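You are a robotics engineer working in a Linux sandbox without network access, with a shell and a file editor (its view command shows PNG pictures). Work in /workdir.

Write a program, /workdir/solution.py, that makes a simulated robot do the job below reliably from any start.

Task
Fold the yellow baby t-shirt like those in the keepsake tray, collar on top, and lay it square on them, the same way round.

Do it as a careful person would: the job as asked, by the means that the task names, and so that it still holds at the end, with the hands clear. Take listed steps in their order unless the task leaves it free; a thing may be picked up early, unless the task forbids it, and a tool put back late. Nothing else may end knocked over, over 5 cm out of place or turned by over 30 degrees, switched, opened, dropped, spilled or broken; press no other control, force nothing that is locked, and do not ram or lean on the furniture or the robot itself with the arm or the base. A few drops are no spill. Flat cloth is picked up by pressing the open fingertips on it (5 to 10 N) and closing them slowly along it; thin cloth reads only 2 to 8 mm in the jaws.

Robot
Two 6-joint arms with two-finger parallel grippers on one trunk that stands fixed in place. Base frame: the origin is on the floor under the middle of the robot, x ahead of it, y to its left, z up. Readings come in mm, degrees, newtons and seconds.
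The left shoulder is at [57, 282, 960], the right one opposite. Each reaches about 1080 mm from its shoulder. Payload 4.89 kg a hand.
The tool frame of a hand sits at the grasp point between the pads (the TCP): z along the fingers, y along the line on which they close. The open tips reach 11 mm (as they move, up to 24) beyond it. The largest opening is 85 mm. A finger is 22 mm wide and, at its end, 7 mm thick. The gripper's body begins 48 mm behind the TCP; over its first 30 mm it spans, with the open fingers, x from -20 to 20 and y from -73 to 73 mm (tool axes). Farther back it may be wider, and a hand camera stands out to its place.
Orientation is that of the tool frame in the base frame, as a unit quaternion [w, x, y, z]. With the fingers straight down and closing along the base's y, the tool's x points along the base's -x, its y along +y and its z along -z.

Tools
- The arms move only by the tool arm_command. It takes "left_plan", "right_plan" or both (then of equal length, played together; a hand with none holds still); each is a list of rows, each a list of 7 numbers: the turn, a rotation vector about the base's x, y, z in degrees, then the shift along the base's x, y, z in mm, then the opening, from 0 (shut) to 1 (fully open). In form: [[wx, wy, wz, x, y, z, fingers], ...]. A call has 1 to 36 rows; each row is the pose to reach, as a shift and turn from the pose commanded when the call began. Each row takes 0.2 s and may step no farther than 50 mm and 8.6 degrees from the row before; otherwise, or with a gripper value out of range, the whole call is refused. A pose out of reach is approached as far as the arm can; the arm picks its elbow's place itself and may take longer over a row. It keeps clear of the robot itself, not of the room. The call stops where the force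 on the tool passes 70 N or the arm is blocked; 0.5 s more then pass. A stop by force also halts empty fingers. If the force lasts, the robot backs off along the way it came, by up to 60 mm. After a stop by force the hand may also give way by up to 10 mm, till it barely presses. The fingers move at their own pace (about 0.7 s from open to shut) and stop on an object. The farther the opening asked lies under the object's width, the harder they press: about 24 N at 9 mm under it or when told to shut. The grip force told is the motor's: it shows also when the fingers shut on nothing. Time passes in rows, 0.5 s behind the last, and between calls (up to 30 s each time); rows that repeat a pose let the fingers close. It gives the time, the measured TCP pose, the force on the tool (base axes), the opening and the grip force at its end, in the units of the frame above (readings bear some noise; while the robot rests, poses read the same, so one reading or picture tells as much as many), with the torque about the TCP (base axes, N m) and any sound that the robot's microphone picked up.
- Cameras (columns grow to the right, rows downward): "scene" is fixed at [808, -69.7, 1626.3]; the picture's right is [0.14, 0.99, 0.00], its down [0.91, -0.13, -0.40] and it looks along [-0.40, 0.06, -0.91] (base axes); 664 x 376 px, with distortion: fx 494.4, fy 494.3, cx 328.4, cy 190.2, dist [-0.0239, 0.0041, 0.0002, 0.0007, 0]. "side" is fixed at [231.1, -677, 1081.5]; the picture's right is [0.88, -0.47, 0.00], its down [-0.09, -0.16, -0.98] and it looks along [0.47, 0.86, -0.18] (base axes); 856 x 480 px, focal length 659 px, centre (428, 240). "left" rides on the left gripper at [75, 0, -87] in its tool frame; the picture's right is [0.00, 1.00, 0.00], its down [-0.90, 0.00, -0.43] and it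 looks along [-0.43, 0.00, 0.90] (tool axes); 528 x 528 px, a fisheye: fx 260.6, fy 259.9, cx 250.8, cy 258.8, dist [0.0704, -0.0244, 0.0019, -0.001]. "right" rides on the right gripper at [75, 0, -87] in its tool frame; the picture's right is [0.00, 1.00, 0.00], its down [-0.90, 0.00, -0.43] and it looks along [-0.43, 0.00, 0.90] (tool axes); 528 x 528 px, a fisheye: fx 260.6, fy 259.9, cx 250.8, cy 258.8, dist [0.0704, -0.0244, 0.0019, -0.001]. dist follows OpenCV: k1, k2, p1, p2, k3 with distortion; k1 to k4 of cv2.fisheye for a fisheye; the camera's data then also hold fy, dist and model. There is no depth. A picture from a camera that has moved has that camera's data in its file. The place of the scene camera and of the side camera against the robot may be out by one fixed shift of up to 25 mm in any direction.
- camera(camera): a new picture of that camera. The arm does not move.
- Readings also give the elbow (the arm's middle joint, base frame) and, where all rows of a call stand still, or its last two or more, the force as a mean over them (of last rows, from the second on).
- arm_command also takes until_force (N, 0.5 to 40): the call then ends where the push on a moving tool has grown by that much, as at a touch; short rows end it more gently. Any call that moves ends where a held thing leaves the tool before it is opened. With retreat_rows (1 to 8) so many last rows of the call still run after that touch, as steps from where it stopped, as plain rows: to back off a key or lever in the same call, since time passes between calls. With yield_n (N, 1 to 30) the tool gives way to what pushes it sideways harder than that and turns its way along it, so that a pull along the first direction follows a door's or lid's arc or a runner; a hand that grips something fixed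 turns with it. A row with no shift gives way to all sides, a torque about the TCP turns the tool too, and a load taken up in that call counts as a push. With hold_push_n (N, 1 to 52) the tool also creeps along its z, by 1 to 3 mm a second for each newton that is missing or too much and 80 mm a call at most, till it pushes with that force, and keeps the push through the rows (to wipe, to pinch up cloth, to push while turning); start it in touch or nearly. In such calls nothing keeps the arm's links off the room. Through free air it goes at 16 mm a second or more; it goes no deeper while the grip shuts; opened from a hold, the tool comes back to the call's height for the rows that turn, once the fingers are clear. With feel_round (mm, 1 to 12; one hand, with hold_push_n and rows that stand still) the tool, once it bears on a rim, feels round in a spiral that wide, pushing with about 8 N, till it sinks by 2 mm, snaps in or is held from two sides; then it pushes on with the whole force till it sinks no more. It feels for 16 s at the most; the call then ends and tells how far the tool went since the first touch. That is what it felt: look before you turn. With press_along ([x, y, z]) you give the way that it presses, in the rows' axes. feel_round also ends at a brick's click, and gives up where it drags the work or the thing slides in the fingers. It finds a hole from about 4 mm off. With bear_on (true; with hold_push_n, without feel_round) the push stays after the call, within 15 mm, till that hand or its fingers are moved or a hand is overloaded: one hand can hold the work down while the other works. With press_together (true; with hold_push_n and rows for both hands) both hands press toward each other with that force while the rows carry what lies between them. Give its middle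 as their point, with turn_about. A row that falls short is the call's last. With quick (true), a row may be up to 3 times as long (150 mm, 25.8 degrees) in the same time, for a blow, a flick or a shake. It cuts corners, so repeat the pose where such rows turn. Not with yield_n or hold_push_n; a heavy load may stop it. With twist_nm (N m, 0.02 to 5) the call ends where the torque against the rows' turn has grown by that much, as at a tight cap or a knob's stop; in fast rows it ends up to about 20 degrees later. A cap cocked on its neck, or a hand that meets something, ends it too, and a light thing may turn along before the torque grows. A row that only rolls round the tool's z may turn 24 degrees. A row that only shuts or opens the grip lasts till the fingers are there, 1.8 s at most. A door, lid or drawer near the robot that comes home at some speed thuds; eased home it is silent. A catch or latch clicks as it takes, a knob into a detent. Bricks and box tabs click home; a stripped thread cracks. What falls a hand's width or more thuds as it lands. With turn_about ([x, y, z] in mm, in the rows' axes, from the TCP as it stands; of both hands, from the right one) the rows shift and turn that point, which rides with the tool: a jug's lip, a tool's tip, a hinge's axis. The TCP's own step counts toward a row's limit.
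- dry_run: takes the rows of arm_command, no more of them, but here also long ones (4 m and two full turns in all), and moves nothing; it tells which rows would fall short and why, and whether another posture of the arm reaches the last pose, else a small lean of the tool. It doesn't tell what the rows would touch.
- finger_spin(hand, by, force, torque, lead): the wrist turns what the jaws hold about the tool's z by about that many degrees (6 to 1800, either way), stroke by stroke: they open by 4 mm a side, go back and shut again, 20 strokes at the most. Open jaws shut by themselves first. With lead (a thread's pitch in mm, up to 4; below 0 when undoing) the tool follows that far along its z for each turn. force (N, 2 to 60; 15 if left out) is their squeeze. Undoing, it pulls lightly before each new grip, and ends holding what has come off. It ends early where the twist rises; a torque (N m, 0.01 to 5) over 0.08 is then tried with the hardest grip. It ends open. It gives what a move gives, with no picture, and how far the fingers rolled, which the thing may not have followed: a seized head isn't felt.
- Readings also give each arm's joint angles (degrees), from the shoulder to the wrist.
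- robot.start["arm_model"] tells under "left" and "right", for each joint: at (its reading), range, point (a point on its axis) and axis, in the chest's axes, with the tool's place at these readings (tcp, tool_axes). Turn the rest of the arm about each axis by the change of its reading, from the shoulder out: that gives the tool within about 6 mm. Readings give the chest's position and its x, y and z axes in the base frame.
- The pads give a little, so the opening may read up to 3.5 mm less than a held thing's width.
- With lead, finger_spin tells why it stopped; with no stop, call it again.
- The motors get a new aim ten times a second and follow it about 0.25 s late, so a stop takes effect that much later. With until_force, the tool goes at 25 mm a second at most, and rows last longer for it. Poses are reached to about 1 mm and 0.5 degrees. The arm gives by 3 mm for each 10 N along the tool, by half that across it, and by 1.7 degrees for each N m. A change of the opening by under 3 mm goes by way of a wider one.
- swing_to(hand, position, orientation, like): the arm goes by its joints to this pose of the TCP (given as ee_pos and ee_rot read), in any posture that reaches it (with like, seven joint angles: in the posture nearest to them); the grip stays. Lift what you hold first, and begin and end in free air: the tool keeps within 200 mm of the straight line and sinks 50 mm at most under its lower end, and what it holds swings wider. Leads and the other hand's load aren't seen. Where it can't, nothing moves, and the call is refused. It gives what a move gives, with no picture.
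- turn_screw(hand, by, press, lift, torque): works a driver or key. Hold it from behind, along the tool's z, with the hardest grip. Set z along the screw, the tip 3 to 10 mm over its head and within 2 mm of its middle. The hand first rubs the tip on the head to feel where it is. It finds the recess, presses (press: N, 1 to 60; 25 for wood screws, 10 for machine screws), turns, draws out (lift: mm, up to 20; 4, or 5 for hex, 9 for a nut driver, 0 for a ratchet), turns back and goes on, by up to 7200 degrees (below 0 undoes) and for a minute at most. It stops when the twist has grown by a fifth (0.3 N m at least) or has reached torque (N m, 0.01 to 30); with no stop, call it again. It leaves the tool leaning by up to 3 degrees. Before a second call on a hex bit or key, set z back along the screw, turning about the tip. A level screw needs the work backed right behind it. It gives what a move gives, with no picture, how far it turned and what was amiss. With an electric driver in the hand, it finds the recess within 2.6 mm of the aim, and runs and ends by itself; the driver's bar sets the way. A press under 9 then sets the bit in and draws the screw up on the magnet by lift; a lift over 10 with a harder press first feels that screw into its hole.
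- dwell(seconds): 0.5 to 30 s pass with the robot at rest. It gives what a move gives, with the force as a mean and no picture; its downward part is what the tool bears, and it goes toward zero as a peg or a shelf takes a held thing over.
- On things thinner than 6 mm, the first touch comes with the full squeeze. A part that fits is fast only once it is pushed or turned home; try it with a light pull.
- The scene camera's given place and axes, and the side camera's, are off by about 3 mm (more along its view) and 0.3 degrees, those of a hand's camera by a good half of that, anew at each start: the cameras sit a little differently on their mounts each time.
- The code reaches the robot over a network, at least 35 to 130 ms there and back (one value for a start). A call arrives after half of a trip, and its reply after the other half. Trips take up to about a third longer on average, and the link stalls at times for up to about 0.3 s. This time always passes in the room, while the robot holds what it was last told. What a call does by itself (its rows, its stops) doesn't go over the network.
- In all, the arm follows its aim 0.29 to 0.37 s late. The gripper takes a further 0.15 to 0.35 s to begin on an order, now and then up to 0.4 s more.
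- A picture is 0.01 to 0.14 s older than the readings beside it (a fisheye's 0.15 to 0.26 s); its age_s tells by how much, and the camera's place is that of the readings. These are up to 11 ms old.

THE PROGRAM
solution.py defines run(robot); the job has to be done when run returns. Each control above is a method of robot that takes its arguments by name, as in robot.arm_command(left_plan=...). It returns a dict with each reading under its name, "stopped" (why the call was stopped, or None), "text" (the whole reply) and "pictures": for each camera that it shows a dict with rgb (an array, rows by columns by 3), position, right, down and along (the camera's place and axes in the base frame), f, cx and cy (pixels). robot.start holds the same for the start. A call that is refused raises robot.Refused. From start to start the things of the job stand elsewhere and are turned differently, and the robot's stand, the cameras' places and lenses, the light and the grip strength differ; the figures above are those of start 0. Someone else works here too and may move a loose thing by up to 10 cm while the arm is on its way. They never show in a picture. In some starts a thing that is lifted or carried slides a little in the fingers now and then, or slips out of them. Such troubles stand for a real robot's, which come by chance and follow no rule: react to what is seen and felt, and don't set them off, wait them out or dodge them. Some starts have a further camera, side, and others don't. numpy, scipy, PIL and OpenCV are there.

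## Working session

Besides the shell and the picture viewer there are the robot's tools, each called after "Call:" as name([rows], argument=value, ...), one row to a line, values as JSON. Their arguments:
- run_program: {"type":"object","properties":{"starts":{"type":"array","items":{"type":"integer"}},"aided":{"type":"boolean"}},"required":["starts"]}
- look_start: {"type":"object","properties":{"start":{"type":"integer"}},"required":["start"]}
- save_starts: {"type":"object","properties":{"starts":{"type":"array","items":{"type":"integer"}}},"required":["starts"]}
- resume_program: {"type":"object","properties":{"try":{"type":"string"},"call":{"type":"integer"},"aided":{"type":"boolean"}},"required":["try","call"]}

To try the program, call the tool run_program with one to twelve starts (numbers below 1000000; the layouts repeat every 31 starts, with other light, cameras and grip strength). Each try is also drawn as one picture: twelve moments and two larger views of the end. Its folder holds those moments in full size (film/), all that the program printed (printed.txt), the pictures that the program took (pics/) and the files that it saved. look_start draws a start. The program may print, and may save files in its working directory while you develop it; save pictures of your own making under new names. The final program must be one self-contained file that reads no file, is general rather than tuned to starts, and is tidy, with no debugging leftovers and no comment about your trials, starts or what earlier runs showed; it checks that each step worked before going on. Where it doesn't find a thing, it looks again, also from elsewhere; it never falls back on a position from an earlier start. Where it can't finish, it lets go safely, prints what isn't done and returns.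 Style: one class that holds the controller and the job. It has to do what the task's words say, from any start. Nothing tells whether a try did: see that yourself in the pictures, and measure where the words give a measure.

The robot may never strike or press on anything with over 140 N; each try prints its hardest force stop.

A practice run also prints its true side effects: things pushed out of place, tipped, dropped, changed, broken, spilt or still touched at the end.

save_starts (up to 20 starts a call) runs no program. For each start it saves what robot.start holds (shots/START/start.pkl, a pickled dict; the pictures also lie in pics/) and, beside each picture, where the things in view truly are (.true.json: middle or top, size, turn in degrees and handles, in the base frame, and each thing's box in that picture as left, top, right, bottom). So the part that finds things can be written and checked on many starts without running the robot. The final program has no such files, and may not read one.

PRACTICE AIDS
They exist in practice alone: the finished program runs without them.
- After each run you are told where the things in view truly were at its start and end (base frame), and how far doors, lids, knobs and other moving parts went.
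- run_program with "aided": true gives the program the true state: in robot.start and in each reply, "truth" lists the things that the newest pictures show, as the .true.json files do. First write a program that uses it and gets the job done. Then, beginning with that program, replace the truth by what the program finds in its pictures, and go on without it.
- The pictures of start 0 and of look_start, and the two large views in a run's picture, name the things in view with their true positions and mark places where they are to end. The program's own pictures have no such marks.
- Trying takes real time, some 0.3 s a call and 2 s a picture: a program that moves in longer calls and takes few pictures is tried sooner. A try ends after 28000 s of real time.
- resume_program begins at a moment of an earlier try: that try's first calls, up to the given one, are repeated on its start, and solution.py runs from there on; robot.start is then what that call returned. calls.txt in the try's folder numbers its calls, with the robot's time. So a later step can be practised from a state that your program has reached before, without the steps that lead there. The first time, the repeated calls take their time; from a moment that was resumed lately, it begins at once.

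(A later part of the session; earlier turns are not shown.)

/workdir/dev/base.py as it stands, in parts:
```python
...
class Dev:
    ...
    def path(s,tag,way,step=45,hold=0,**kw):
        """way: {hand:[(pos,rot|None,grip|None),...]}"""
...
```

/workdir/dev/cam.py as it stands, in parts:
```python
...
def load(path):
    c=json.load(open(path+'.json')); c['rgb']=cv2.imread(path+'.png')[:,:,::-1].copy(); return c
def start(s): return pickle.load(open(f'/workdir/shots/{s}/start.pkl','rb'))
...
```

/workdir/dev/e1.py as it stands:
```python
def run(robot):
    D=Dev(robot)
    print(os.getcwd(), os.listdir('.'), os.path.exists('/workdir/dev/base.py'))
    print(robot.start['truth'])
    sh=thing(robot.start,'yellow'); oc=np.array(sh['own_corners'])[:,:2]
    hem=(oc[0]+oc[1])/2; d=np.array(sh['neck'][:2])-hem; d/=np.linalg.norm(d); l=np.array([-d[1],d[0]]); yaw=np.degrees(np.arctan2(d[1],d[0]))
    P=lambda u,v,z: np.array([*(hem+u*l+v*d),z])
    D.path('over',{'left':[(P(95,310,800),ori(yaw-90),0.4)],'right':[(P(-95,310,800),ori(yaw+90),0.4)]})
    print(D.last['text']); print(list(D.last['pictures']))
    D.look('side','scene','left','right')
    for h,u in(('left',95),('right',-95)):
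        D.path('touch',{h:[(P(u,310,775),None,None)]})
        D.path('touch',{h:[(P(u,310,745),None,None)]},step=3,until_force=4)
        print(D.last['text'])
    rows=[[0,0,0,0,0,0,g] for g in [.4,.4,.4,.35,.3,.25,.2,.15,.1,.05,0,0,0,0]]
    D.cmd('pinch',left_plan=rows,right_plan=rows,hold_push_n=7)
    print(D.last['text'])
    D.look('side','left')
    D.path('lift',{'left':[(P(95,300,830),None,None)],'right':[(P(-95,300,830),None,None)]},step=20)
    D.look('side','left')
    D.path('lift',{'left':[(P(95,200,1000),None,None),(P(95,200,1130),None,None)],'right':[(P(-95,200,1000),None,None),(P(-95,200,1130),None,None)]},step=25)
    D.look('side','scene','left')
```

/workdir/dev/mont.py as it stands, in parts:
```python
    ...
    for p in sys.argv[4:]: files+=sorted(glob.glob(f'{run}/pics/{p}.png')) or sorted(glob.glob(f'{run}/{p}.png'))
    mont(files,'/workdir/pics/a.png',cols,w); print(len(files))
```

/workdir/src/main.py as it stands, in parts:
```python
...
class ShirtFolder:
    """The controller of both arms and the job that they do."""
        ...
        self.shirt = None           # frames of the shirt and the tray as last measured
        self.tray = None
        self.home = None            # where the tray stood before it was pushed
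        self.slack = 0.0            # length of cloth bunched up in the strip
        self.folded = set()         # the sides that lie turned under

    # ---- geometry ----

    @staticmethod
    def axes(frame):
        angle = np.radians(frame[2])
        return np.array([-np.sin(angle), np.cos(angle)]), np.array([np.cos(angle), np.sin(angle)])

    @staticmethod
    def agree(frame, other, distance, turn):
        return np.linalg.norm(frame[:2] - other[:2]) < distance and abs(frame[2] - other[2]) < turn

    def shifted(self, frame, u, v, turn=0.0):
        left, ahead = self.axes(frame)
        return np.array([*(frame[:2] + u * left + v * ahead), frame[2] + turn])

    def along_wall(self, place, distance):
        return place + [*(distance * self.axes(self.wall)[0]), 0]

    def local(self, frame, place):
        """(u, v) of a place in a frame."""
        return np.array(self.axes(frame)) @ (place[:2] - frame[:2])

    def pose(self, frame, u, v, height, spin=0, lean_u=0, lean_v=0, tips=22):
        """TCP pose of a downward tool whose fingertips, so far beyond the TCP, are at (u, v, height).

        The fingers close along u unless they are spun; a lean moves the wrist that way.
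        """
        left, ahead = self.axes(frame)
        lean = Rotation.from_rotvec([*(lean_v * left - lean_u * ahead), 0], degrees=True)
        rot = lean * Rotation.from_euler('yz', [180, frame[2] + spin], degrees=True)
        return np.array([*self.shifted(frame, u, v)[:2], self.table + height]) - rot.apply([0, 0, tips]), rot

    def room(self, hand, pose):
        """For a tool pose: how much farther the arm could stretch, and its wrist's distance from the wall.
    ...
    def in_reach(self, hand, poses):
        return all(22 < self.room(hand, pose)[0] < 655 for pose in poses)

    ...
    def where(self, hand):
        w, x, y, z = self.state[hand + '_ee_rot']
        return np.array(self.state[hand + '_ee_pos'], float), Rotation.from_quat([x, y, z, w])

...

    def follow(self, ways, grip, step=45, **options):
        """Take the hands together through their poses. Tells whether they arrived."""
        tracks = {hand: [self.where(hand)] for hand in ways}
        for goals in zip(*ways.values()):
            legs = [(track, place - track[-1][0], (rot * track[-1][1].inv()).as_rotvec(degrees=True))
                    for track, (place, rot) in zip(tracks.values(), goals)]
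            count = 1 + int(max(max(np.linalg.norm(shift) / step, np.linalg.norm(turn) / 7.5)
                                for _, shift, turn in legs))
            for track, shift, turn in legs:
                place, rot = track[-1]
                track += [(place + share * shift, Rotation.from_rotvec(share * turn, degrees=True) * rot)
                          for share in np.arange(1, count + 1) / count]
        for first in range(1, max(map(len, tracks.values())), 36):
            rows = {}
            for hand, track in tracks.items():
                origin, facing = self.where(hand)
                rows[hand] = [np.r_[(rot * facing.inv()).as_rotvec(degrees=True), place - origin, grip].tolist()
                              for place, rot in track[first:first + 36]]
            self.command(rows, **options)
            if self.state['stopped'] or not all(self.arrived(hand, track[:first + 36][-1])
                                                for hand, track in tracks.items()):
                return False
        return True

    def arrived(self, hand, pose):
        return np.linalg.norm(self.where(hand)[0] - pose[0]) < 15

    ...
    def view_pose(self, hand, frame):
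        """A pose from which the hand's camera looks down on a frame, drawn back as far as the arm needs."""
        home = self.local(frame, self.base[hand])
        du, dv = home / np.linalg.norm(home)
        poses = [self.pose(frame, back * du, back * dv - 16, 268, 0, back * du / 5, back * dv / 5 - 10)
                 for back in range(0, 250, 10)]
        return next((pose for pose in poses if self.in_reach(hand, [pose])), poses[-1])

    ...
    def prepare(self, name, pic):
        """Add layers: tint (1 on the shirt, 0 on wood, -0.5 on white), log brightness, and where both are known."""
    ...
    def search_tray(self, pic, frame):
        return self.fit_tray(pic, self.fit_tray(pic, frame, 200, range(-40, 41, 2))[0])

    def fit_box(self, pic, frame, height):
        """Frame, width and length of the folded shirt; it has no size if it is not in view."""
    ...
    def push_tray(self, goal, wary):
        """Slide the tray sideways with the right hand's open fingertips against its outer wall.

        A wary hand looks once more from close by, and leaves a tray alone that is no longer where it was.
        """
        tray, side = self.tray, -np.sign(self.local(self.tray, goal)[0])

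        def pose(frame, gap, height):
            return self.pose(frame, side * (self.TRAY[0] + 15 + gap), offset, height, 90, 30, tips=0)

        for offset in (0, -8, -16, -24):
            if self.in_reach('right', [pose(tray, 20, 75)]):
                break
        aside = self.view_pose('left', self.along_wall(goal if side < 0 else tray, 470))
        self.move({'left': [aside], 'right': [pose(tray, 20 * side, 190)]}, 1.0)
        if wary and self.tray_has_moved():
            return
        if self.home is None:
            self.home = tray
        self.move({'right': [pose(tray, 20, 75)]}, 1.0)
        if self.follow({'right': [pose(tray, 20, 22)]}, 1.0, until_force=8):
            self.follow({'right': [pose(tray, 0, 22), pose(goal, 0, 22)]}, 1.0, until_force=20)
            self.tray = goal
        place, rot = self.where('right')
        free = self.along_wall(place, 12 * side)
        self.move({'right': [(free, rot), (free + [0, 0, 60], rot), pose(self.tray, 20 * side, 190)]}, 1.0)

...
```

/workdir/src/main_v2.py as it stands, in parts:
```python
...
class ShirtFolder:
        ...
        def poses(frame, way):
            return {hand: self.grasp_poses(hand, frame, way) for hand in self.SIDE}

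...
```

View /workdir/runs/023_start3008/film.png

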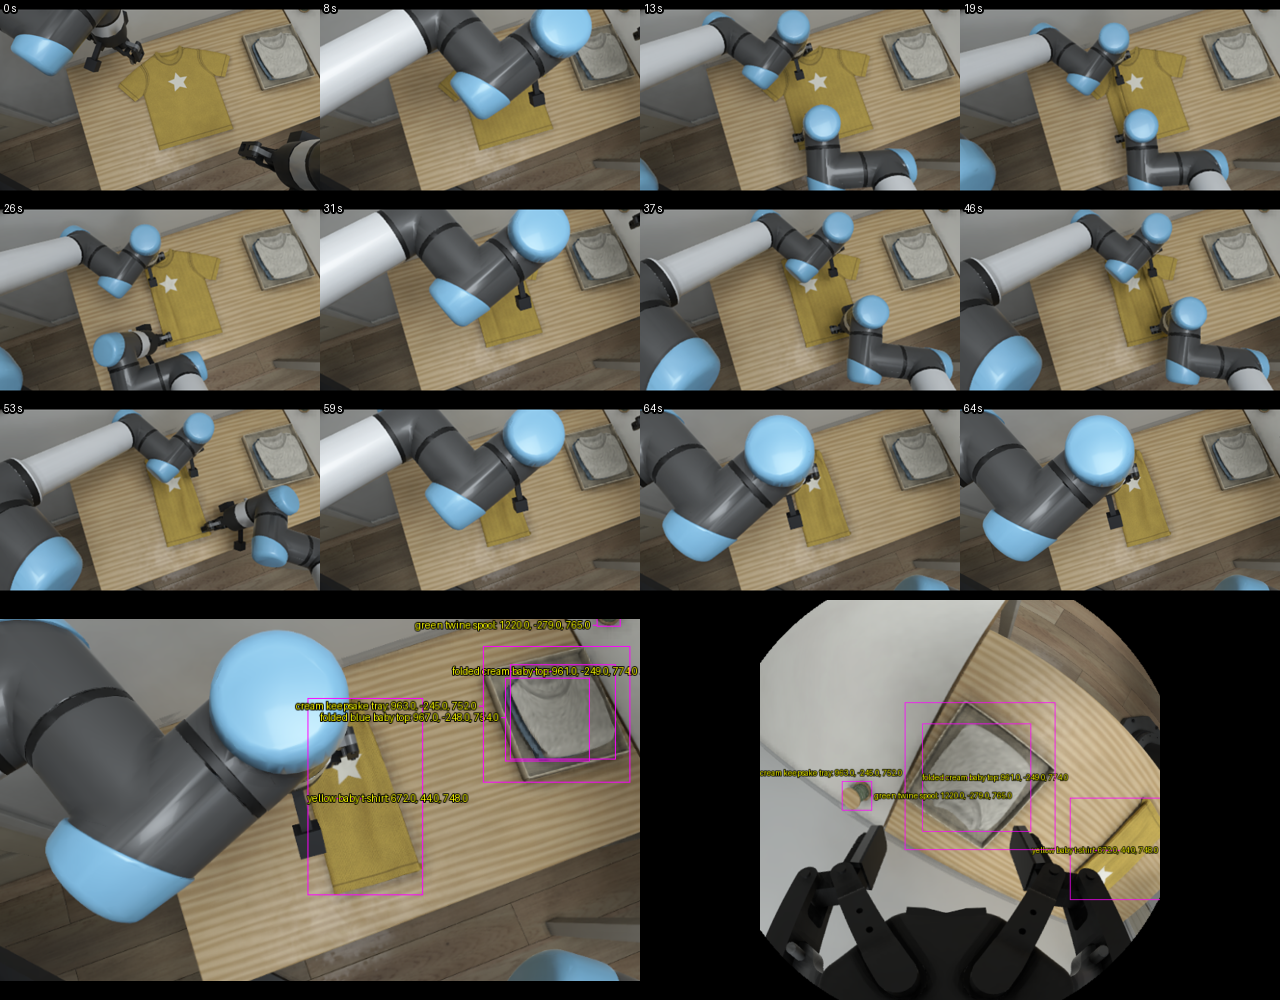

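```bash
cd /workdir && cat > solution.py <<'EOF'
def run(robot):
    s = robot.start
    print(s.get('text'))
    for k, v in s.items():
        if k not in ('pictures', 'text', 'arm_model'):
            print(k, v)
EOF
```

```text
(no output)
```

Call:
resume_program(try="023_start3008", call=31)

```text
start 3008: the program ran to its end; ended at 62 s after 0 calls; force stops 0; side effects: none; picture: runs/024_start3008/film.png
truly, at the start (base frame, mm): yellow baby t-shirt middle [689.0, 26.0, 742.0], its own corners (two of the hem, then the upper outer ends) [[464.0, 8.0, 742.0], [641.0, -195.0, 744.0], [893.0, -74.0, 743.0], [618.0, 241.0, 743.0]], the middle of its top edge [811.0, 131.0, 742.0], 100% lying open
truly, at the end (base frame, mm): yellow baby t-shirt middle [672.0, 44.0, 748.0], its own corners (two of the hem, then the upper outer ends) [[516.0, -47.0, 742.0], [566.0, -103.0, 741.0], [718.0, 114.0, 745.0], [758.0, 69.0, 741.0]], the middle of its top edge [790.0, 146.0, 742.0], 52% lying open; folded cream baby top middle [961.0, -249.0, 774.0], turned -49.0 degrees; folded blue baby top middle [967.0, -248.0, 754.0], turned -50.0 degrees; cream keepsake tray middle [963.0, -245.0, 752.0], turned -50.0 degrees; green twine spool middle [1220.0, -279.0, 765.0], turned 135.0 degrees
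t: 62.0
left_ee_pos: [576.7, 104.0, 1030.3]
left_ee_rot: [0.084, -0.341, 0.936, 0.03]
left_ft_force: [0.1, -1.2, -1.0]
left_torque: [-0.03, -0.05, 0.0]
left_opening: 85.4
left_grasp_force: 0.0
left_joint angles: [22.3, 14.0, 0.0, 92.6, 111.4, 99.0, 62.1]
left_elbow: [150.7, 373.8, 1372.8]
right_ee_pos: [962.8, -285.6, 990.2]
right_ee_rot: [0.021, -0.597, 0.797, -0.083]
right_ft_force: [-0.3, -0.6, -0.1]
right_torque: [0.03, -0.01, -0.02]
right_opening: 84.8
right_grasp_force: 0.1
right_joint angles: [1.7, 70.5, 0.0, 2.6, 80.6, 96.4, -72.4]
right_elbow: [460.9, -398.9, 1099.2]
right hand out of reach, approached as far as the arm can: row 6 (row 6: joint 3 at its end (1 is at the shoulder); short by 11.0 mm and 7.0 degrees)
left joints allow a turn about the tool's z of: [230.0, -110.0]
right joints allow a turn about the tool's z of: [240.0, -100.0]
chest position: [0.2, 0.1, 959.9]
chest axes: [[1.0, 0.0001, -0.0001], [-0.0001, 1.0, 0.0], [0.0001, 0.0, 1.0]]
stopped None
t 62.0
left_ee_pos [576.7, 104.0, 1030.3]
left_ee_rot [0.084, -0.341, 0.936, 0.03]
left_ft_force [0.1, -1.2, -1.0]
left_torque [-0.03, -0.05, 0.0]
left_opening 85.4
left_grasp_force 0.0
left_joint angles [22.3, 14.0, 0.0, 92.6, 111.4, 99.0, 62.1]
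left_elbow [150.7, 373.8, 1372.8]
right_ee_pos [962.8, -285.6, 990.2]
right_ee_rot [0.021, -0.597, 0.797, -0.083]
right_ft_force [-0.3, -0.6, -0.1]
right_torque [0.03, -0.01, -0.02]
right_opening 84.8
right_grasp_force 0.1
right_joint angles [1.7, 70.5, 0.0, 2.6, 80.6, 96.4, -72.4]
right_elbow [460.9, -398.9, 1099.2]
right hand out of reach, approached as far as the arm can row 6 (row 6: joint 3 at its end (1 is at the shoulder); short by 11.0 mm and 7.0 degrees)
left joints allow a turn about the tool's z of [230.0, -110.0]
right joints allow a turn about the tool's z of [240.0, -100.0]
chest position [0.2, 0.1, 959.9]
chest axes [[1.0, 0.0001, -0.0001], [-0.0001, 1.0, 0.0], [0.0001, 0.0, 1.0]]
```

```bash
cd /workdir && cp src/main.py solution.py; ls runs | tail -3; ls dev; cat dev/mk.py; cat dev/cam.py | head -60
```

```text
023_start3017
023_start3018
024_start3008
alltops.py
base.py
c1.py
c2.py
cam.py
crop.py
e1.py
e2.py
e3.py
e4.py
e5.py
e5lib.py
e6.py
e7.py
mk.py
mont.py
p1.py
reach.py
seg.py
summ.sh
summ2.sh
sv.py
t1.py
t10.py
t2.py
t3.py
t4.py
t5.py
t6.py
t7.py
t8.py
t9.py
tab.py
tops.py
trayset.py
import sys,json,glob,numpy as np
F=eval(sys.argv[1]) if len(sys.argv)>1 else {}
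K={tuple(np.round(json.load(open(sorted(glob.glob(f'/workdir/runs/*_start{n}/pics/000_left.json'))[0]))['position'][:2]).astype(int).tolist()):f for n,f in F.items()}
open('/workdir/solution.py','w').write(open('/workdir/src/main.py').read()+open('/workdir/src/trailer.py').read().replace('#FAULTS','_FAULTS = %r'%K)); print(K)
import numpy as np, cv2, json, pickle
def project(cam,P):
    P=np.asarray(P,float); q=(P-np.array(cam['position']))@np.array([cam['right'],cam['down'],cam['along']]).T
    x,y,z=q[...,0],q[...,1],q[...,2]; k=np.array(cam.get('dist',[0]*5),float)
    if cam.get('model')=='fisheye':
        r=np.hypot(x,y)+1e-9; t=np.arctan2(r,z); td=t*(1+k[0]*t**2+k[1]*t**4+k[2]*t**6+k[3]*t**8); a,b=x/r*td,y/r*td; ok=t<1.35
    else:
        ok=z>1; z=np.maximum(z,1); a,b=x/z,y/z; r2=a*a+b*b; ok&=r2<1.5; g=1+k[0]*r2+k[1]*r2**2+k[4]*r2**3
        a,b=a*g+2*k[2]*a*b+k[3]*(r2+2*a*a),b*g+k[2]*(r2+2*b*b)+2*k[3]*a*b
    return np.where(ok,cam['f']*a+cam['cx'],-1),np.where(ok,cam.get('fy',cam['f'])*b+cam['cy'],-1)
def top(cam,o,yaw,z,ur,vr,res=1.0):
    a=np.radians(yaw); d=np.array([np.cos(a),np.sin(a)]); l=np.array([-d[1],d[0]])
    U,V=np.meshgrid(np.arange(ur[1],ur[0],-res),np.arange(vr[1],vr[0],-res))
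    P=np.dstack([o[0]+U*l[0]+V*d[0],o[1]+U*l[1]+V*d[1],np.full(U.shape,z)])
    x,y=project(cam,P)
    return cv2.remap(cam['rgb'],x.astype('f4'),y.astype('f4'),cv2.INTER_LINEAR)
def load(path):
    c=json.load(open(path+'.json')); c['rgb']=cv2.imread(path+'.png')[:,:,::-1].copy(); return c
def start(s): return pickle.load(open(f'/workdir/shots/{s}/start.pkl','rb'))
def truth(s):
    import glob; seen={}
    for f in glob.glob(f'/workdir/shots/{s}/pics/*.true.json'):
        for t in json.load(open(f))['things']: seen[t['name'].split()[1 if 'folded' in t['name'] else -1]]=t
    return seen
def grid(im,ur,vr,res=1.0,step=100):
    im=im.copy()
    for u in range(int(np.ceil(ur[0]/step))*step,int(ur[1]),step):
        x=int((ur[1]-u)/res); cv2.line(im,(x,0),(x,8),(255,0,0),1); cv2.putText(im,str(u),(x-12,20),0,.35,(255,0,0))
    for v in range(int(np.ceil(vr[0]/step))*step,int(vr[1]),step):
        y=int((vr[1]-v)/res); cv2.line(im,(0,y),(8,y),(255,0,0),1); cv2.putText(im,str(v),(10,y+4),0,.35,(255,0,0))
    return im
```

```bash
cd /workdir && cmp src/main.py solution.py && ls shots | head -50 | tr '\n' ' '; cat src/trailer.py; cat runs/023_start3008/pics/039_right.json | head -c 900
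```

```text
0 1 10 11 12 13 14 15 16 17 18 19 2 20 21 22 23 24 25 26 27 28 29 3 30 4 5 6 7 8 9 

# ======== dev instrumentation ========
import time as _t, json as _j, inspect as _i
_T0 = _t.time(); _F = open('log.txt', 'w')
_FAULTS = {}
#FAULTS
def _log(*a): print('[%4.0f]' % (_t.time() - _T0), *a, file=_F, flush=True)
def _r(x):
    if isinstance(x, (tuple, list)): return [_r(y) for y in x if not isinstance(y, (dict, list))]
    if isinstance(x, np.ndarray): return x.round(1).tolist() if x.size < 9 else 'arr'
    if isinstance(x, (float, np.floating)): return round(float(x), 2)
    return x if isinstance(x, (int, str, bool, type(None), np.bool_, np.integer)) else '.'
_fault = []; _count = {}
def _due(kind):
    _count[kind] = _count.get(kind, 0) + 1
    for f in _fault:
        if f[0] == kind and f[1] == _count[kind]: _log('FAULT', f); print('fault', f); return f[2:]
class _Robot:
    def __init__(s, r): s.r = r; s.start = r.start; s.Refused = r.Refused; s.n = 0; s.np = 0
    def __getattr__(s, name):
        def call(**kw):
            stack = [f.function for f in _i.stack()[1:7]]
            who = '<'.join(f for f in stack if f not in ('command', 'follow', 'move', 'run', 'w', 'picture', '<listcomp>', 'attempt'))
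            try:
                f = _due('slip') if 'carry' in stack else _due('miss') if stack[1:3] == ['fingers', 'pinch'] else None
                if f and 'carry' in stack:
                    hand, k = f
                    rows = {h: kw[h][:k] + [list(kw[h][k - 1][:6]) + [0.3 if h.startswith(hand) or hand == 'both' else 0] for _ in range(4)] for h in kw}
                    s.r.arm_command(**rows); L = s.r.arm_command(**{h: [[0] * 7] * 3 for h in kw}); L['stopped'] = 'injected slip'
                elif f:
                    hand = f[0] + '_plan'; other = [h for h in kw if h.endswith('plan') and h != hand]
                    s.r.arm_command(**{h: kw[h] for h in other}, hold_push_n=kw['hold_push_n'])
                    o = kw[hand][0][6]; L = s.r.arm_command(**{hand: [[0, 0, 0, 0, 0, 16, o]] * 2 + [[0, 0, 0, 0, 0, 16, 0]] * 4 + [[0, 0, 0, 0, 0, 5, 0]]})
                else: L = getattr(s.r, name)(**kw)
            except s.Refused as e: _log('REFUSED', who, e); raise
            s.n += 1
            if name == 'camera': s.np += 1; _log('#%d' % s.n, 'pic', s.np, kw['camera'], who); return L
            _log('#%d' % s.n, who, 't=%.0f' % L['t'], 'STOP ' + L['stopped'] if L['stopped'] else '', *['%s:%s F%s o%s g%s' % (h[0], np.round(L[h + '_ee_pos']).astype(int).tolist(), L[h + '_ft_force'], L[h + '_opening'], L[h + '_grasp_force']) for h in ('left', 'right') if h + '_plan' in kw])
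            extra = [x for x in L['text'].split('\n') if x and not x.startswith(('t:', 'left', 'right', 'chest'))]
            if extra: _log('    TEXT', extra)
            return L
        return call
def _top(self, p, fr, h):
    self._k = getattr(self, '_k', 0) + 1
    (u, v), (lf, ah) = self.grid(230, 1), self.axes(fr)
    pts = np.dstack([fr[:2] + u[..., None] * lf + v[..., None] * ah, np.full(u.shape, self.table + h)])
    im = self.warp(dict(p, layers=np.ascontiguousarray(p['rgb'])), pts)[:, :, ::-1].copy()
    for q in range(30, 460, 50): im[q, ::6] = im[::6, q] = (255, 0, 0) if q == 230 else (255, 255, 255)
    cv2.imwrite('top%d.png' % self._k, im)
def _wrap(name):
    f = getattr(ShirtFolder, name)
    def w(self, *a, **k):
        out = f(self, *a, **k)
        _log('  =', name, _r(a), '->', _r(out), 'table %.1f' % self.table)
        if name == 'lies_under':
            v, l, r = self.edges(self.cloth_shape(self.pics, self.shirt, 8)); e = (l if a[0] > 0 else -r)[(v > -150) & (v < 130)]; _log('    edge', e.min(), e.max(), len(e))
        if name == 'fit_box' and out[1]:
            v, l, r = self.edges(self.cloth_shape([a[0]], out[0], a[2])); ix = np.linspace(len(v) * .12, len(v) * .96, 6).astype(int)
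            _log('    rel', _r(self.local(a[1], out[0])), _r(out[0][2] - a[1][2]), _r(out[1:]), 'widths', [int(l[i] - r[i]) for i in ix])
        if name == 'fit_box': _top(self, a[0], a[1], a[2])
        if name == 'place_by_half': _top(self, self.pics[0], self.shirt, 5)
        if name == 'survey':
            g = _due('shirt')
            if g:
                d = self.shifted(self.shirt, *g) - self.shirt; self.shirt = self.shirt + d
                for p in self.pics: p['position'] = np.add(p['position'], [d[0], d[1], 0])
            g = _due('tray')
            if g: self.tray = self.shifted(self.tray, *g)
        return out
    setattr(ShirtFolder, name, w)
for _n in 'stereo_height fit_shirt place_wall place_by_half search_tray fit_box shirt_has_moved tray_has_moved lies_under plan_side push_tray survey'.split(): _wrap(_n)
def run(robot):
    import traceback
    _fault.extend(_FAULTS.get(tuple(np.round(robot.start['pictures']['left']['position'][:2]).astype(int).tolist()), []))
    try: ShirtFolder(_Robot(robot)).run()
    except Exception: print(traceback.format_exc()[-900:])
{"position": [866.2, -317.1, 1105.3], "right": [-0.6367, 0.7709, -0.018], "down": [0.608, 0.5163, 0.6031], "along": [0.4743, 0.373, -0.7974], "f": 260.6, "cx": 250.8, "cy": 258.8, "fy": 259.9, "dist": [0.0704, -0.0244, 0.0019, -0.001], "model": "fisheye", "age_s": 0.246}
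```

Call:
save_starts(starts=[3008])

```text
shots/3008: start.pkl, pics/000_scene.true.json, pics/000_right.true.json, pics/000_left.true.json, pics/000_side.true.json
```

```bash
cd /workdir && cat > dev/r1.py <<'EOF'
import sys,pickle,numpy as np
sys.path.insert(0,'/workdir/src')
from main import *
class R:
    Refused=ValueError
    def __init__(s,n): s.start=pickle.load(open(f'/workdir/shots/{n}/start.pkl','rb'))
J=ShirtFolder(R(3008)); print(J.base)
J.table=740; tray=np.array([963,-245,40.]); J.wall=np.array([900,200,45.])
print('stuck', J.room('right',(np.array([962.8,-285.6,990.2]),Rotation.from_quat([-0.597,0.797,-0.083,0.021]))))
def pose(frame,gap,h,offset,side=-1): return J.pose(frame, side*(99+15+gap), offset, h, 90, 30, tips=0)
for off in (0,-8,-16,-24):
    print(off,[round(J.room('right',pose(tray,g,h,off))[0]) for g,h in ((-20,190),(20,75),(20,22),(0,22))])
a=J.view_pose('right',tray); print('view',a[0],J.room('right',a))
for off in (0,-8,-16):
  b=pose(tray,-20,190,off)
  t=(b[1]*a[1].inv()).as_rotvec()
  print(off,[round(J.room('right',(a[0]+s*(b[0]-a[0]),Rotation.from_rotvec(s*t)*a[1]))[0]) for s in np.linspace(0,1,14)])
  za,zb=a[1].apply([0,0,1]),b[1].apply([0,0,1])
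  def st(s):
    r=Rotation.from_rotvec(s*t)*a[1]; z=(1-s)*za+s*zb
    return Rotation.align_vectors([z],[r.apply([0,0,1])])[0]*r
  print('  swing',[round(J.room('right',(a[0]+s*(b[0]-a[0]),st(s)))[0]) for s in np.linspace(0,1,14)])
EOF
python3 dev/r1.py; python3 -c "import scipy;print(scipy.__version__)"
python3 - <<'EOF'
import pickle,glob,numpy as np
for n in list(range(31))+[3008]:
    s=pickle.load(open(f'/workdir/shots/{n}/start.pkl','rb'))
    print(n,[np.round(np.add(s['arm_model'][h]['point'][0],s['chest position'])).tolist() for h in ('left','right')],end=' | ')
EOF
```

```text
{'left': array([ 60.1, 420.1, 959.9]), 'right': array([  60.1, -419.9,  959.9])}
stuck (np.float64(0.07852874080958827), np.float64(475.2553167430809))
0 [1, -6, -5, 5]
-8 [8, 1, 2, 12]
-16 [15, 8, 8, 19]
-24 [22, 15, 15, 26]
view [ 937.25647279 -259.78210717 1029.53597344] (np.float64(24.31587193371115), np.float64(521.0761126514826))
0 [24, 15, 7, 0, -5, -9, -12, -13, -13, -12, -10, -6, -3, 1]
  swing [24, 23, 22, 21, 20, 19, 18, 16, 14, 12, 10, 7, 4, 1]
-8 [24, 16, 8, 2, -3, -6, -9, -9, -9, -7, -4, -1, 4, 8]
  swing [24, 24, 23, 23, 22, 22, 21, 20, 18, 17, 15, 13, 11, 8]
-16 [24, 16, 9, 3, -1, -4, -5, -6, -4, -2, 1, 5, 10, 15]
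  swing [24, 24, 24, 24, 24, 24, 24, 23, 23, 22, 20, 19, 17, 15]
1.16.1
0 [[60.0, 420.0, 960.0], [60.0, -420.0, 960.0]] | 1 [[60.0, 420.0, 960.0], [60.0, -420.0, 960.0]] | 2 [[60.0, 420.0, 960.0], [60.0, -420.0, 960.0]] | 3 [[60.0, 420.0, 960.0], [60.0, -420.0, 960.0]] | 4 [[60.0, 420.0, 960.0], [60.0, -420.0, 960.0]] | 5 [[60.0, 420.0, 960.0], [60.0, -420.0, 960.0]] | 6 [[60.0, 420.0, 960.0], [60.0, -420.0, 960.0]] | 7 [[60.0, 420.0, 960.0], [60.0, -420.0, 960.0]] | 8 [[60.0, 420.0, 960.0], [60.0, -420.0, 960.0]] | 9 [[60.0, 420.0, 960.0], [60.0, -420.0, 960.0]] | 10 [[60.0, 420.0, 960.0], [60.0, -420.0, 960.0]] | 11 [[60.0, 420.0, 960.0], [60.0, -420.0, 960.0]] | 12 [[60.0, 420.0, 960.0], [60.0, -420.0, 960.0]] | 13 [[60.0, 420.0, 960.0], [60.0, -420.0, 960.0]] | 14 [[60.0, 420.0, 960.0], [60.0, -420.0, 960.0]] | 15 [[60.0, 420.0, 960.0], [60.0, -420.0, 960.0]] | 16 [[60.0, 420.0, 960.0], [60.0, -420.0, 960.0]] | 17 [[60.0, 420.0, 960.0], [60.0, -420.0, 960.0]] | 18 [[60.0, 420.0, 960.0], [60.0, -420.0, 960.0]] | 19 [[60.0, 420.0, 960.0], [60.0, -420.0, 960.0]] | 20 [[60.0, 420.0, 960.0], [60.0, -420.0, 960.0]] | 21 [[60.0, 420.0, 960.0], [60.0, -420.0, 960.0]] | 22 [[60.0, 420.0, 960.0], [60.0, -420.0, 960.0]] | 23 [[60.0, 420.0, 960.0], [60.0, -420.0, 960.0]] | 24 [[60.0, 420.0, 960.0], [60.0, -420.0, 960.0]] | 25 [[60.0, 420.0, 960.0], [60.0, -420.0, 960.0]] | 26 [[60.0, 420.0, 960.0], [60.0, -420.0, 960.0]] | 27 [[60.0, 420.0, 960.0], [60.0, -420.0, 960.0]] | 28 [[60.0, 420.0, 960.0], [60.0, -420.0, 960.0]] | 29 [[60.0, 420.0, 960.0], [60.0, -420.0, 960.0]] | 30 [[60.0, 420.0, 960.0], [60.0, -420.0, 960.0]] | 3008 [[60.0, 420.0, 960.0], [60.0, -420.0, 960.0]] | 
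```

```bash
cd /workdir && cp src/main.py src/main_023.py && python3 - <<'EOF'
p='src/main.py'
s=open(p).read()
def rep(old,new):
    global s
    assert s.count(old)==1, old
    s=s.replace(old,new)
rep('''    def follow(self, ways, grip, step=45, **options):
        """Take the hands together through their poses. Tells whether they arrived."""
        tracks = {hand: [self.where(hand)] for hand in ways}
        for goals in zip(*ways.values()):
            legs = [(track, place - track[-1][0], (rot * track[-1][1].inv()).as_rotvec(degrees=True))
                    for track, (place, rot) in zip(tracks.values(), goals)]
            count = 1 + int(max(max(np.linalg.norm(shift) / step, np.linalg.norm(turn) / 7.5)
                                for _, shift, turn in legs))
            for track, shift, turn in legs:
                place, rot = track[-1]
                track += [(place + share * shift, Rotation.from_rotvec(share * turn, degrees=True) * rot)
                          for share in np.arange(1, count + 1) / count]
''','''    @staticmethod
    def leg(start, goal):
        """The shift, the swing of the tool's axis and the roll about it from one pose to another.

        With the roll kept apart the wrist goes straight, and so stays within reach.
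        """
        _, _, z, w = (start[1].inv() * goal[1]).as_quat()
        roll = np.array([0, 0, 2 * np.arctan2(np.copysign(1, w) * z, abs(w))])
        swing = (goal[1] * Rotation.from_rotvec(-roll) * start[1].inv()).as_rotvec()
        return goal[0] - start[0], swing, roll

    def follow(self, ways, grip, step=45, **options):
        """Take the hands together through their poses. Tells whether they arrived."""
        tracks = {hand: [self.where(hand)] for hand in ways}
        for goals in zip(*ways.values()):
            legs = [self.leg(track[-1], goal) for track, goal in zip(tracks.values(), goals)]
            count = 1 + int(max(max(np.linalg.norm(shift) / step, np.degrees(np.linalg.norm([swing, roll])) / 7.5)
                                for shift, swing, roll in legs))
            for track, (shift, swing, roll) in zip(tracks.values(), legs):
                place, rot = track[-1]
                track += [(place + t * shift, Rotation.from_rotvec(t * swing) * rot * Rotation.from_rotvec(t * roll))
                          for t in np.arange(1, count + 1) / count]
''')
rep('''        A wary hand looks once more from close by, and leaves a tray alone that is no longer where it was.
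        """
        tray, side = self.tray, -np.sign(self.local(self.tray, goal)[0])

        def pose(frame, gap, height):
            return self.pose(frame, side * (self.TRAY[0] + 15 + gap), offset, height, 90, 30, tips=0)

        for offset in (0, -8, -16, -24):
            if self.in_reach('right', [pose(tray, 20, 75)]):
                break
''','''        To reach a far tray the hand pushes nearer to its front and leans more.
        A wary hand looks once more from close by, and leaves a tray alone that is no longer where it was.
        """
        tray, side = self.tray, -np.sign(self.local(self.tray, goal)[0])

        def pose(frame, gap, height):
            u = side * (self.TRAY[0] + 15 + gap)
            return self.pose(frame, u, offset, height + 0.4 * (lean - 30), 90, lean, tips=0)

        for offset, lean in ((0, 30), (-8, 30), (-16, 30), (-16, 35), (-24, 35), (-24, 40), (-32, 40)):
            if self.in_reach('right', [pose(tray, 20 * side, 190), pose(tray, 20, 75)]):
                break
''')
open(p,'w').write(s)
EOF
awk 'length>120' src/main.py | wc -l
cat > dev/r2.py <<'EOF'
import sys,pickle,numpy as np
sys.path.insert(0,'/workdir/src')
from main import *
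class R:
    Refused=ValueError
    def __init__(s,n): s.start=pickle.load(open(f'/workdir/shots/{n}/start.pkl','rb'))
J=ShirtFolder(R(3008)); J.table=740; J.wall=np.array([900,200,45.])
rng=np.random.default_rng(0); worst=0; err=0
for _ in range(2000):
    f=np.array([600,0,rng.uniform(-60,60)])
    a,b=[J.pose(f,0,0,0,rng.uniform(-85,85),rng.uniform(-35,35),rng.uniform(-35,35)) for _ in range(2)]
    sh,sw,ro=J.leg(a,b); n=1+int(np.degrees(np.linalg.norm([sw,ro]))/7.5)
    T=[Rotation.from_rotvec(t*sw)*a[1]*Rotation.from_rotvec(t*ro) for t in np.arange(n+1)/n]
    worst=max(worst,max(np.degrees((T[i+1]*T[i].inv()).magnitude()) for i in range(n))); err=max(err,(T[-1]*b[1].inv()).magnitude())
print('largest row',worst,'end error',err)
for tray in ([963,-245,40],[964,-243,35],[964,-296,47],[950,-237,52],[877,-259,55],[990,-245,40],[1000,-300,50]):
    tray=np.array(tray,float); out=[]
    for off,lean in ((0, 30), (-8, 30), (-16, 30), (-16, 35), (-24, 35), (-24, 40), (-32, 40)):
        P=[J.pose(tray,-(114+g),off,h+.4*(lean-30),90,lean,tips=0) for g,h in ((-20,190),(20,75),(20,22))]
        a=J.view_pose('right',tray); sh,sw,ro=J.leg(a,P[0])
        mid=min(J.room('right',(a[0]+t*sh,Rotation.from_rotvec(t*sw)*a[1]*Rotation.from_rotvec(t*ro)))[0] for t in np.linspace(0,1,14))
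        out.append('%d/%d'%(min(J.room('right',p)[0] for p in P),mid))
    print(tray,out)
EOF
python3 dev/r2.py
cat > dev/ends.py <<'EOF'
import sys,glob,numpy as np,cv2,pickle
sys.path[:0]=['/workdir/src','/workdir/dev']
from main import *; from cam import load, top
class R:
    Refused=ValueError
    start=pickle.load(open('/workdir/shots/0/start.pkl','rb'))
ims=[]
for d in sorted(glob.glob(f'/workdir/runs/{sys.argv[1]}_start*')):
    J=ShirtFolder(R); J.table=740
    p=J.prepare('right',load(sorted(glob.glob(d+'/pics/*_right.png'))[-1][:-4]))
    a=np.array(p['along']); c=np.array(p['position']); h=np.degrees(np.arctan2(*np.array(p['right'])[1::-1]))-90
    f=np.array([*(c[:2]+115*np.array([np.cos(np.radians(h)),np.sin(np.radians(h))])),h])
    t,ag=J.search_tray(p,f); b,w,l=J.fit_box(p,t,64)
    print(d[-4:],'tray',t.round(),'agree %.2f'%ag,'packet',J.local(t,b).round(),'yaw %.1f'%(b[2]-t[2]),w,l)
    im=top(p,t,t[2],800,(-130,130),(-130,130),260/320)[:320,:320,::-1].copy()
    im=np.clip(im*(170/np.percentile(im,90)),0,255).astype('u1'); cv2.putText(im,d.split('start')[1],(4,16),0,.55,(0,0,255),2); ims.append(im)
while len(ims)%4: ims.append(0*ims[0])
cv2.imwrite('/workdir/pics/a.png',np.vstack([np.hstack(ims[i:i+4]) for i in range(0,len(ims),4)]))
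EOF
python3 dev/ends.py 023
```

```text
0
largest row 7.499253684986665 end error 5.711851998950932e-16
[ 963. -245.   40.] ['-5/1', '1/8', '8/15', '14/24', '21/24', '26/24', '33/24']
[ 964. -243.   35.] ['-4/-1', '2/5', '9/12', '15/20', '22/25', '26/25', '33/25']
[ 964. -296.   47.] ['-2/11', '3/17', '9/23', '17/24', '23/24', '29/24', '35/24']
[ 950. -237.   52.] ['0/15', '6/21', '12/27', '20/27', '26/27', '33/27', '38/27']
[ 877. -259.   55.] ['76/76', '81/76', '87/76', '95/76', '101/76', '107/76', '113/76']
[ 990. -245.   40.] ['-32/-24', '-25/-17', '-18/-10', '-12/-2', '-5/4', '0/12', '6/19']
[1000. -300.   50.] ['-39/-22', '-33/-16', '-27/-11', '-19/0', '-13/6', '-7/15', '-1/21']
3007 tray [ 876. -255.   54.] agree 0.33 packet [1. 5.] yaw 1.4 148.0 170.0
3008 tray [ 965. -243.   41.] agree 0.50 packet [0. 0.] yaw 0.0 0 0
3009 tray [ 898. -164.   45.] agree 0.40 packet [ 3. -6.] yaw 1.0 168.0 170.0
3010 tray [ 963. -246.   35.] agree 0.35 packet [ 1. -1.] yaw 4.7 172.0 174.0
3011 tray [ 868. -265.   34.] agree 0.40 packet [0. 4.] yaw 0.5 152.0 178.0
3012 tray [ 840. -219.   53.] agree 0.40 packet [3. 2.] yaw 4.3 152.0 178.0
3013 tray [ 896. -145.   43.] agree 0.39 packet [0. 5.] yaw -0.6 152.0 172.0
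3014 tray [ 858. -266.   35.] agree 0.32 packet [-4. -1.] yaw -2.8 166.0 170.0
3015 tray [ 420. -717.    2.] agree 0.35 packet [ 3. -1.] yaw 1.5 156.0 174.0
3016 tray [ 963. -298.   47.] agree 0.39 packet [-2. -2.] yaw 0.5 146.0 174.0
3017 tray [ 839. -239.   46.] agree 0.36 packet [ 0. -2.] yaw 0.1 154.0 170.0
3018 tray [ 950. -236.   52.] agree 0.37 packet [-3.  7.] yaw -1.8 148.0 180.0
```

View /workdir/pics/a.png

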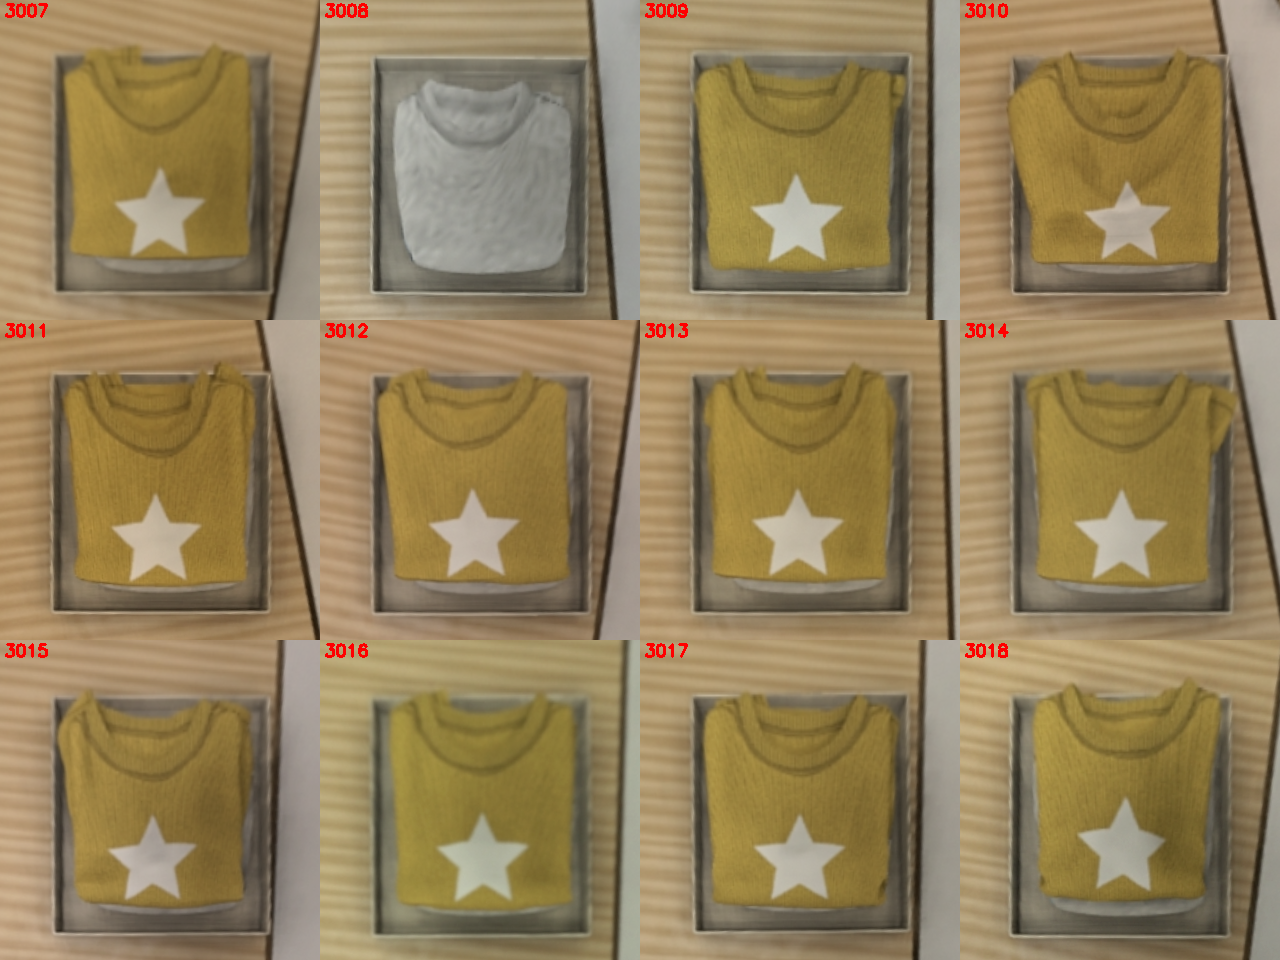

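```bash
cd /workdir && python3 - <<'EOF'
p='src/main.py'
s=open(p).read()
old="((0, 30), (-8, 30), (-16, 30), (-16, 35), (-24, 35), (-24, 40), (-32, 40))"
new="((0, 30), (-8, 30), (-16, 30), (-16, 35), (-24, 35), (-24, 40), (-32, 40), (-40, 45))"
assert s.count(old)==1
s=s.replace(old,new); open(p,'w').write(s)
t=s.replace(new,"(((-40, 45),) if side < 0 else ((0, 30),))")
open('solution.py','w').write(t+open('src/trailer.py').read())
EOF
awk 'length>120' src/main.py | wc -l; python3 -m py_compile solution.py
```

```text
0
```

Call:
run_program(starts=[3008,3016])

```text
start 3008: the program ran to its end; ended at 131 s after 63 calls; force stops 0; side effects: none; picture: runs/026_start3008/film.png
truly, at the start (base frame, mm): yellow baby t-shirt middle [689.0, 26.0, 742.0], its own corners (two of the hem, then the upper outer ends) [[464.0, 8.0, 742.0], [641.0, -195.0, 744.0], [893.0, -74.0, 743.0], [618.0, 241.0, 743.0]], the middle of its top edge [811.0, 131.0, 742.0], 100% lying open
truly, at the end (base frame, mm): yellow baby t-shirt middle [957.0, -248.0, 796.0], its own corners (two of the hem, then the upper outer ends) [[1000.0, -154.0, 786.0], [1059.0, -217.0, 794.0], [939.0, -207.0, 805.0], [981.0, -242.0, 789.0]], the middle of its top edge [1013.0, -197.0, 793.0], 29% lying open; folded cream baby top middle [958.0, -255.0, 774.0], turned -49.0 degrees; folded blue baby top middle [966.0, -255.0, 754.0], turned -51.0 degrees; cream keepsake tray middle [961.0, -252.0, 752.0], turned -50.0 degrees; green twine spool middle [1220.0, -279.0, 765.0], turned 135.0 degrees
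The shirt lies folded on the stack.

start 3016: the program ran to its end; ended at 134 s after 64 calls; force stops 0; side effects: none; picture: runs/026_start3016/film.png
truly, at the start (base frame, mm): yellow baby t-shirt middle [694.0, -42.0, 742.0], its own corners (two of the hem, then the upper outer ends) [[475.0, -99.0, 742.0], [685.0, -268.0, 744.0], [912.0, -105.0, 743.0], [587.0, 158.0, 743.0]], the middle of its top edge [796.0, 83.0, 742.0], 100% lying open; folded cream baby top middle [960.0, -298.0, 774.0], turned -43.0 degrees
truly, at the end (base frame, mm): yellow baby t-shirt middle [956.0, -307.0, 798.0], its own corners (two of the hem, then the upper outer ends) [[994.0, -207.0, 788.0], [1045.0, -269.0, 792.0], [945.0, -284.0, 797.0], [1008.0, -339.0, 801.0]], the middle of its top edge [1008.0, -244.0, 794.0], 26% lying open; folded cream baby top middle [961.0, -300.0, 774.0], turned -42.0 degrees; folded blue baby top middle [966.0, -294.0, 754.0], turned -43.0 degrees; cream keepsake tray middle [963.0, -297.0, 752.0], turned -43.0 degrees; green twine spool middle [1255.0, -315.0, 765.0], turned 135.0 degrees
The shirt lies folded on the stack.
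```

```bash
cd /workdir && for s in 3008 3016; do grep -E "push_tray|search_tray|TEXT|STOP" runs/026_start$s/log.txt | cut -c1-210 | tail -28; echo; done; python3 dev/ends.py 026
```

```text
[  14]   = search_tray [[935.8, -262.6, 41.5]] -> [[963.9, -243.1, 39.5], 0.51] table 738.0
[ 197]   = search_tray [[963.9, -243.1, 39.5]] -> [[965.5, -241.8, 40.5], 0.49] table 740.1
[ 315]   = search_tray [[965.5, -241.8, 40.5]] -> [[963.9, -243.1, 40.5], 0.5] table 740.0
[ 320] #31 push_tray<stack_shirt t=59  l:[498, 185, 1033] F[0.2, 0.5, 0.8] o85.3 g0.1 r:[997, -338, 934] F[-1.3, 0.2, -0.5] o85.2 g0.1
[ 323] #32 pic 13 right tray_has_moved<push_tray<stack_shirt
[ 323]   = search_tray [[963.9, -243.1, 40.5]] -> [[963.9, -243.1, 40.5], 0.18] table 740.0
[ 325] #33 push_tray<stack_shirt t=62  r:[1021, -373, 824] F[0.4, -0.3, -0.1] o85.2 g0.0
[ 328] #34 push_tray<stack_shirt t=65  r:[1018, -370, 767] F[0.2, -0.2, 0.5] o85.2 g0.2
[ 342] #35 push_tray<stack_shirt t=73  r:[895, -242, 770] F[0.3, -1.3, 3.4] o85.2 g0.1
[ 344] #36 push_tray<stack_shirt t=75  r:[880, -231, 931] F[0.1, -0.5, 0.0] o85.2 g0.0
[ 344]   = push_tray [[849.8, -131.0, 40.5]] -> None table 740.0
[ 352]   = search_tray [[849.8, -131.0, 40.5]] -> [[855.5, -131.4, 38.5], 0.5] table 740.0
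[ 480]   = search_tray [[855.5, -131.4, 38.5]] -> [[835.7, -142.0, 40.5], 0.33] table 740.0
[ 564]   = search_tray [[855.5, -131.4, 38.5]] -> [[857.0, -130.1, 38.5], 0.33] table 740.0
[ 567] #55 push_tray<return_tray t=113  l:[505, 187, 1030] F[0.2, 1.3, 0.2] o85.1 g0.1 r:[772, -25, 930] F[0.4, 0.1, -0.8] o85.3 g0.0
[ 569] #56 pic 21 right tray_has_moved<push_tray<return_tray
[ 569]   = search_tray [[857.0, -130.1, 38.5]] -> [[871.7, -113.3, 40.5], 0.28] table 740.0
[ 571] #57 push_tray<return_tray t=114  r:[775, -25, 814] F[0.4, -0.3, -0.2] o85.3 g0.1
[ 574] #58 push_tray<return_tray t=117  r:[772, -24, 761] F[-0.3, 0.4, 0.0] o85.3 g0.1
[ 597] #59 push_tray<return_tray t=125  r:[893, -159, 764] F[-0.8, 0.4, 0.1] o85.3 g0.0
[ 600] #60 push_tray<return_tray t=127  r:[874, -140, 930] F[0.0, -0.6, 0.3] o85.3 g0.0
[ 600]   = push_tray [[963.9, -243.1, 40.5]] -> None table 740.0
[ 606]   = search_tray [[963.9, -243.1, 40.5]] -> [[965.0, -247.4, 40.5], 0.3] table 740.0

[  15]   = search_tray [[983.8, -287.8, 51.0]] -> [[959.4, -298.9, 47.0], 0.54] table 744.0
[ 200]   = search_tray [[959.4, -298.9, 47.0]] -> [[960.8, -297.4, 47.0], 0.55] table 740.0
[ 356]   = search_tray [[960.8, -297.4, 47.0]] -> [[960.8, -297.4, 47.0], 0.55] table 740.2
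[ 360] #32 push_tray<stack_shirt t=61  l:[479, 156, 1029] F[-0.2, 0.2, 0.1] o85.1 g0.1 r:[1003, -389, 938] F[-0.8, 0.2, 0.4] o85.2 g0.1
[ 363] #33 pic 13 right tray_has_moved<push_tray<stack_shirt
[ 363]   = search_tray [[960.8, -297.4, 47.0]] -> [[963.5, -294.5, 46.0], 0.18] table 740.2
[ 365] #34 push_tray<stack_shirt t=63  r:[1031, -417, 820] F[-1.1, -0.3, -0.1] o85.2 g0.0
[ 367] #35 push_tray<stack_shirt t=66  r:[1029, -418, 767] F[0.2, 0.4, -0.4] o85.2 g0.1
[ 383] #36 push_tray<stack_shirt t=75  r:[886, -273, 770] F[2.5, -2.8, 6.0] o85.2 g0.4
[ 386] #37 push_tray<stack_shirt t=77  r:[866, -256, 935] F[-0.6, 0.6, -0.3] o85.2 g0.0
[ 386]   = push_tray [[826.4, -163.1, 47.0]] -> None table 740.2
[ 393]   = search_tray [[826.4, -163.1, 47.0]] -> [[836.6, -169.8, 45.0], 0.53] table 740.2
[ 523]   = search_tray [[836.6, -169.8, 45.0]] -> [[838.0, -168.4, 45.0], 0.26] table 740.2
[ 598]   = search_tray [[836.6, -169.8, 45.0]] -> [[835.1, -168.4, 45.0], 0.37] table 740.2
[ 601] #56 push_tray<return_tray t=114  l:[488, 149, 1028] F[-0.2, -0.5, 0.2] o85.1 g0.0 r:[741, -74, 929] F[-0.2, 0.1, -0.5] o84.6 g0.1
[ 603] #57 pic 21 right tray_has_moved<push_tray<return_tray
[ 603]   = search_tray [[835.1, -168.4, 45.0]] -> [[839.4, -167.0, 45.0], 0.32] table 740.2
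[ 605] #58 push_tray<return_tray t=116  r:[742, -72, 814] F[-0.9, -0.2, 0.3] o84.6 g0.0
[ 608] #59 push_tray<return_tray t=119  r:[739, -75, 763] F[-0.9, 0.4, 0.2] o84.6 g0.0
[ 625] #60 push_tray<return_tray t=128  r:[877, -221, 764] F[-0.2, -0.1, 0.0] o85.4 g0.6
[ 628] #61 push_tray<return_tray t=130  r:[865, -205, 930] F[0.5, 0.4, -0.2] o85.0 g0.2
[ 628]   = push_tray [[960.8, -297.4, 47.0]] -> None table 740.2
[ 635]   = search_tray [[960.8, -297.4, 47.0]] -> [[962.3, -301.6, 47.0], 0.4] table 740.2

3008 tray [ 965. -247.   40.] agree 0.29 packet [5. 1.] yaw 3.1 158.0 168.0
3016 tray [ 963. -301.   47.] agree 0.40 packet [-3. -4.] yaw -0.5 150.0 172.0
```

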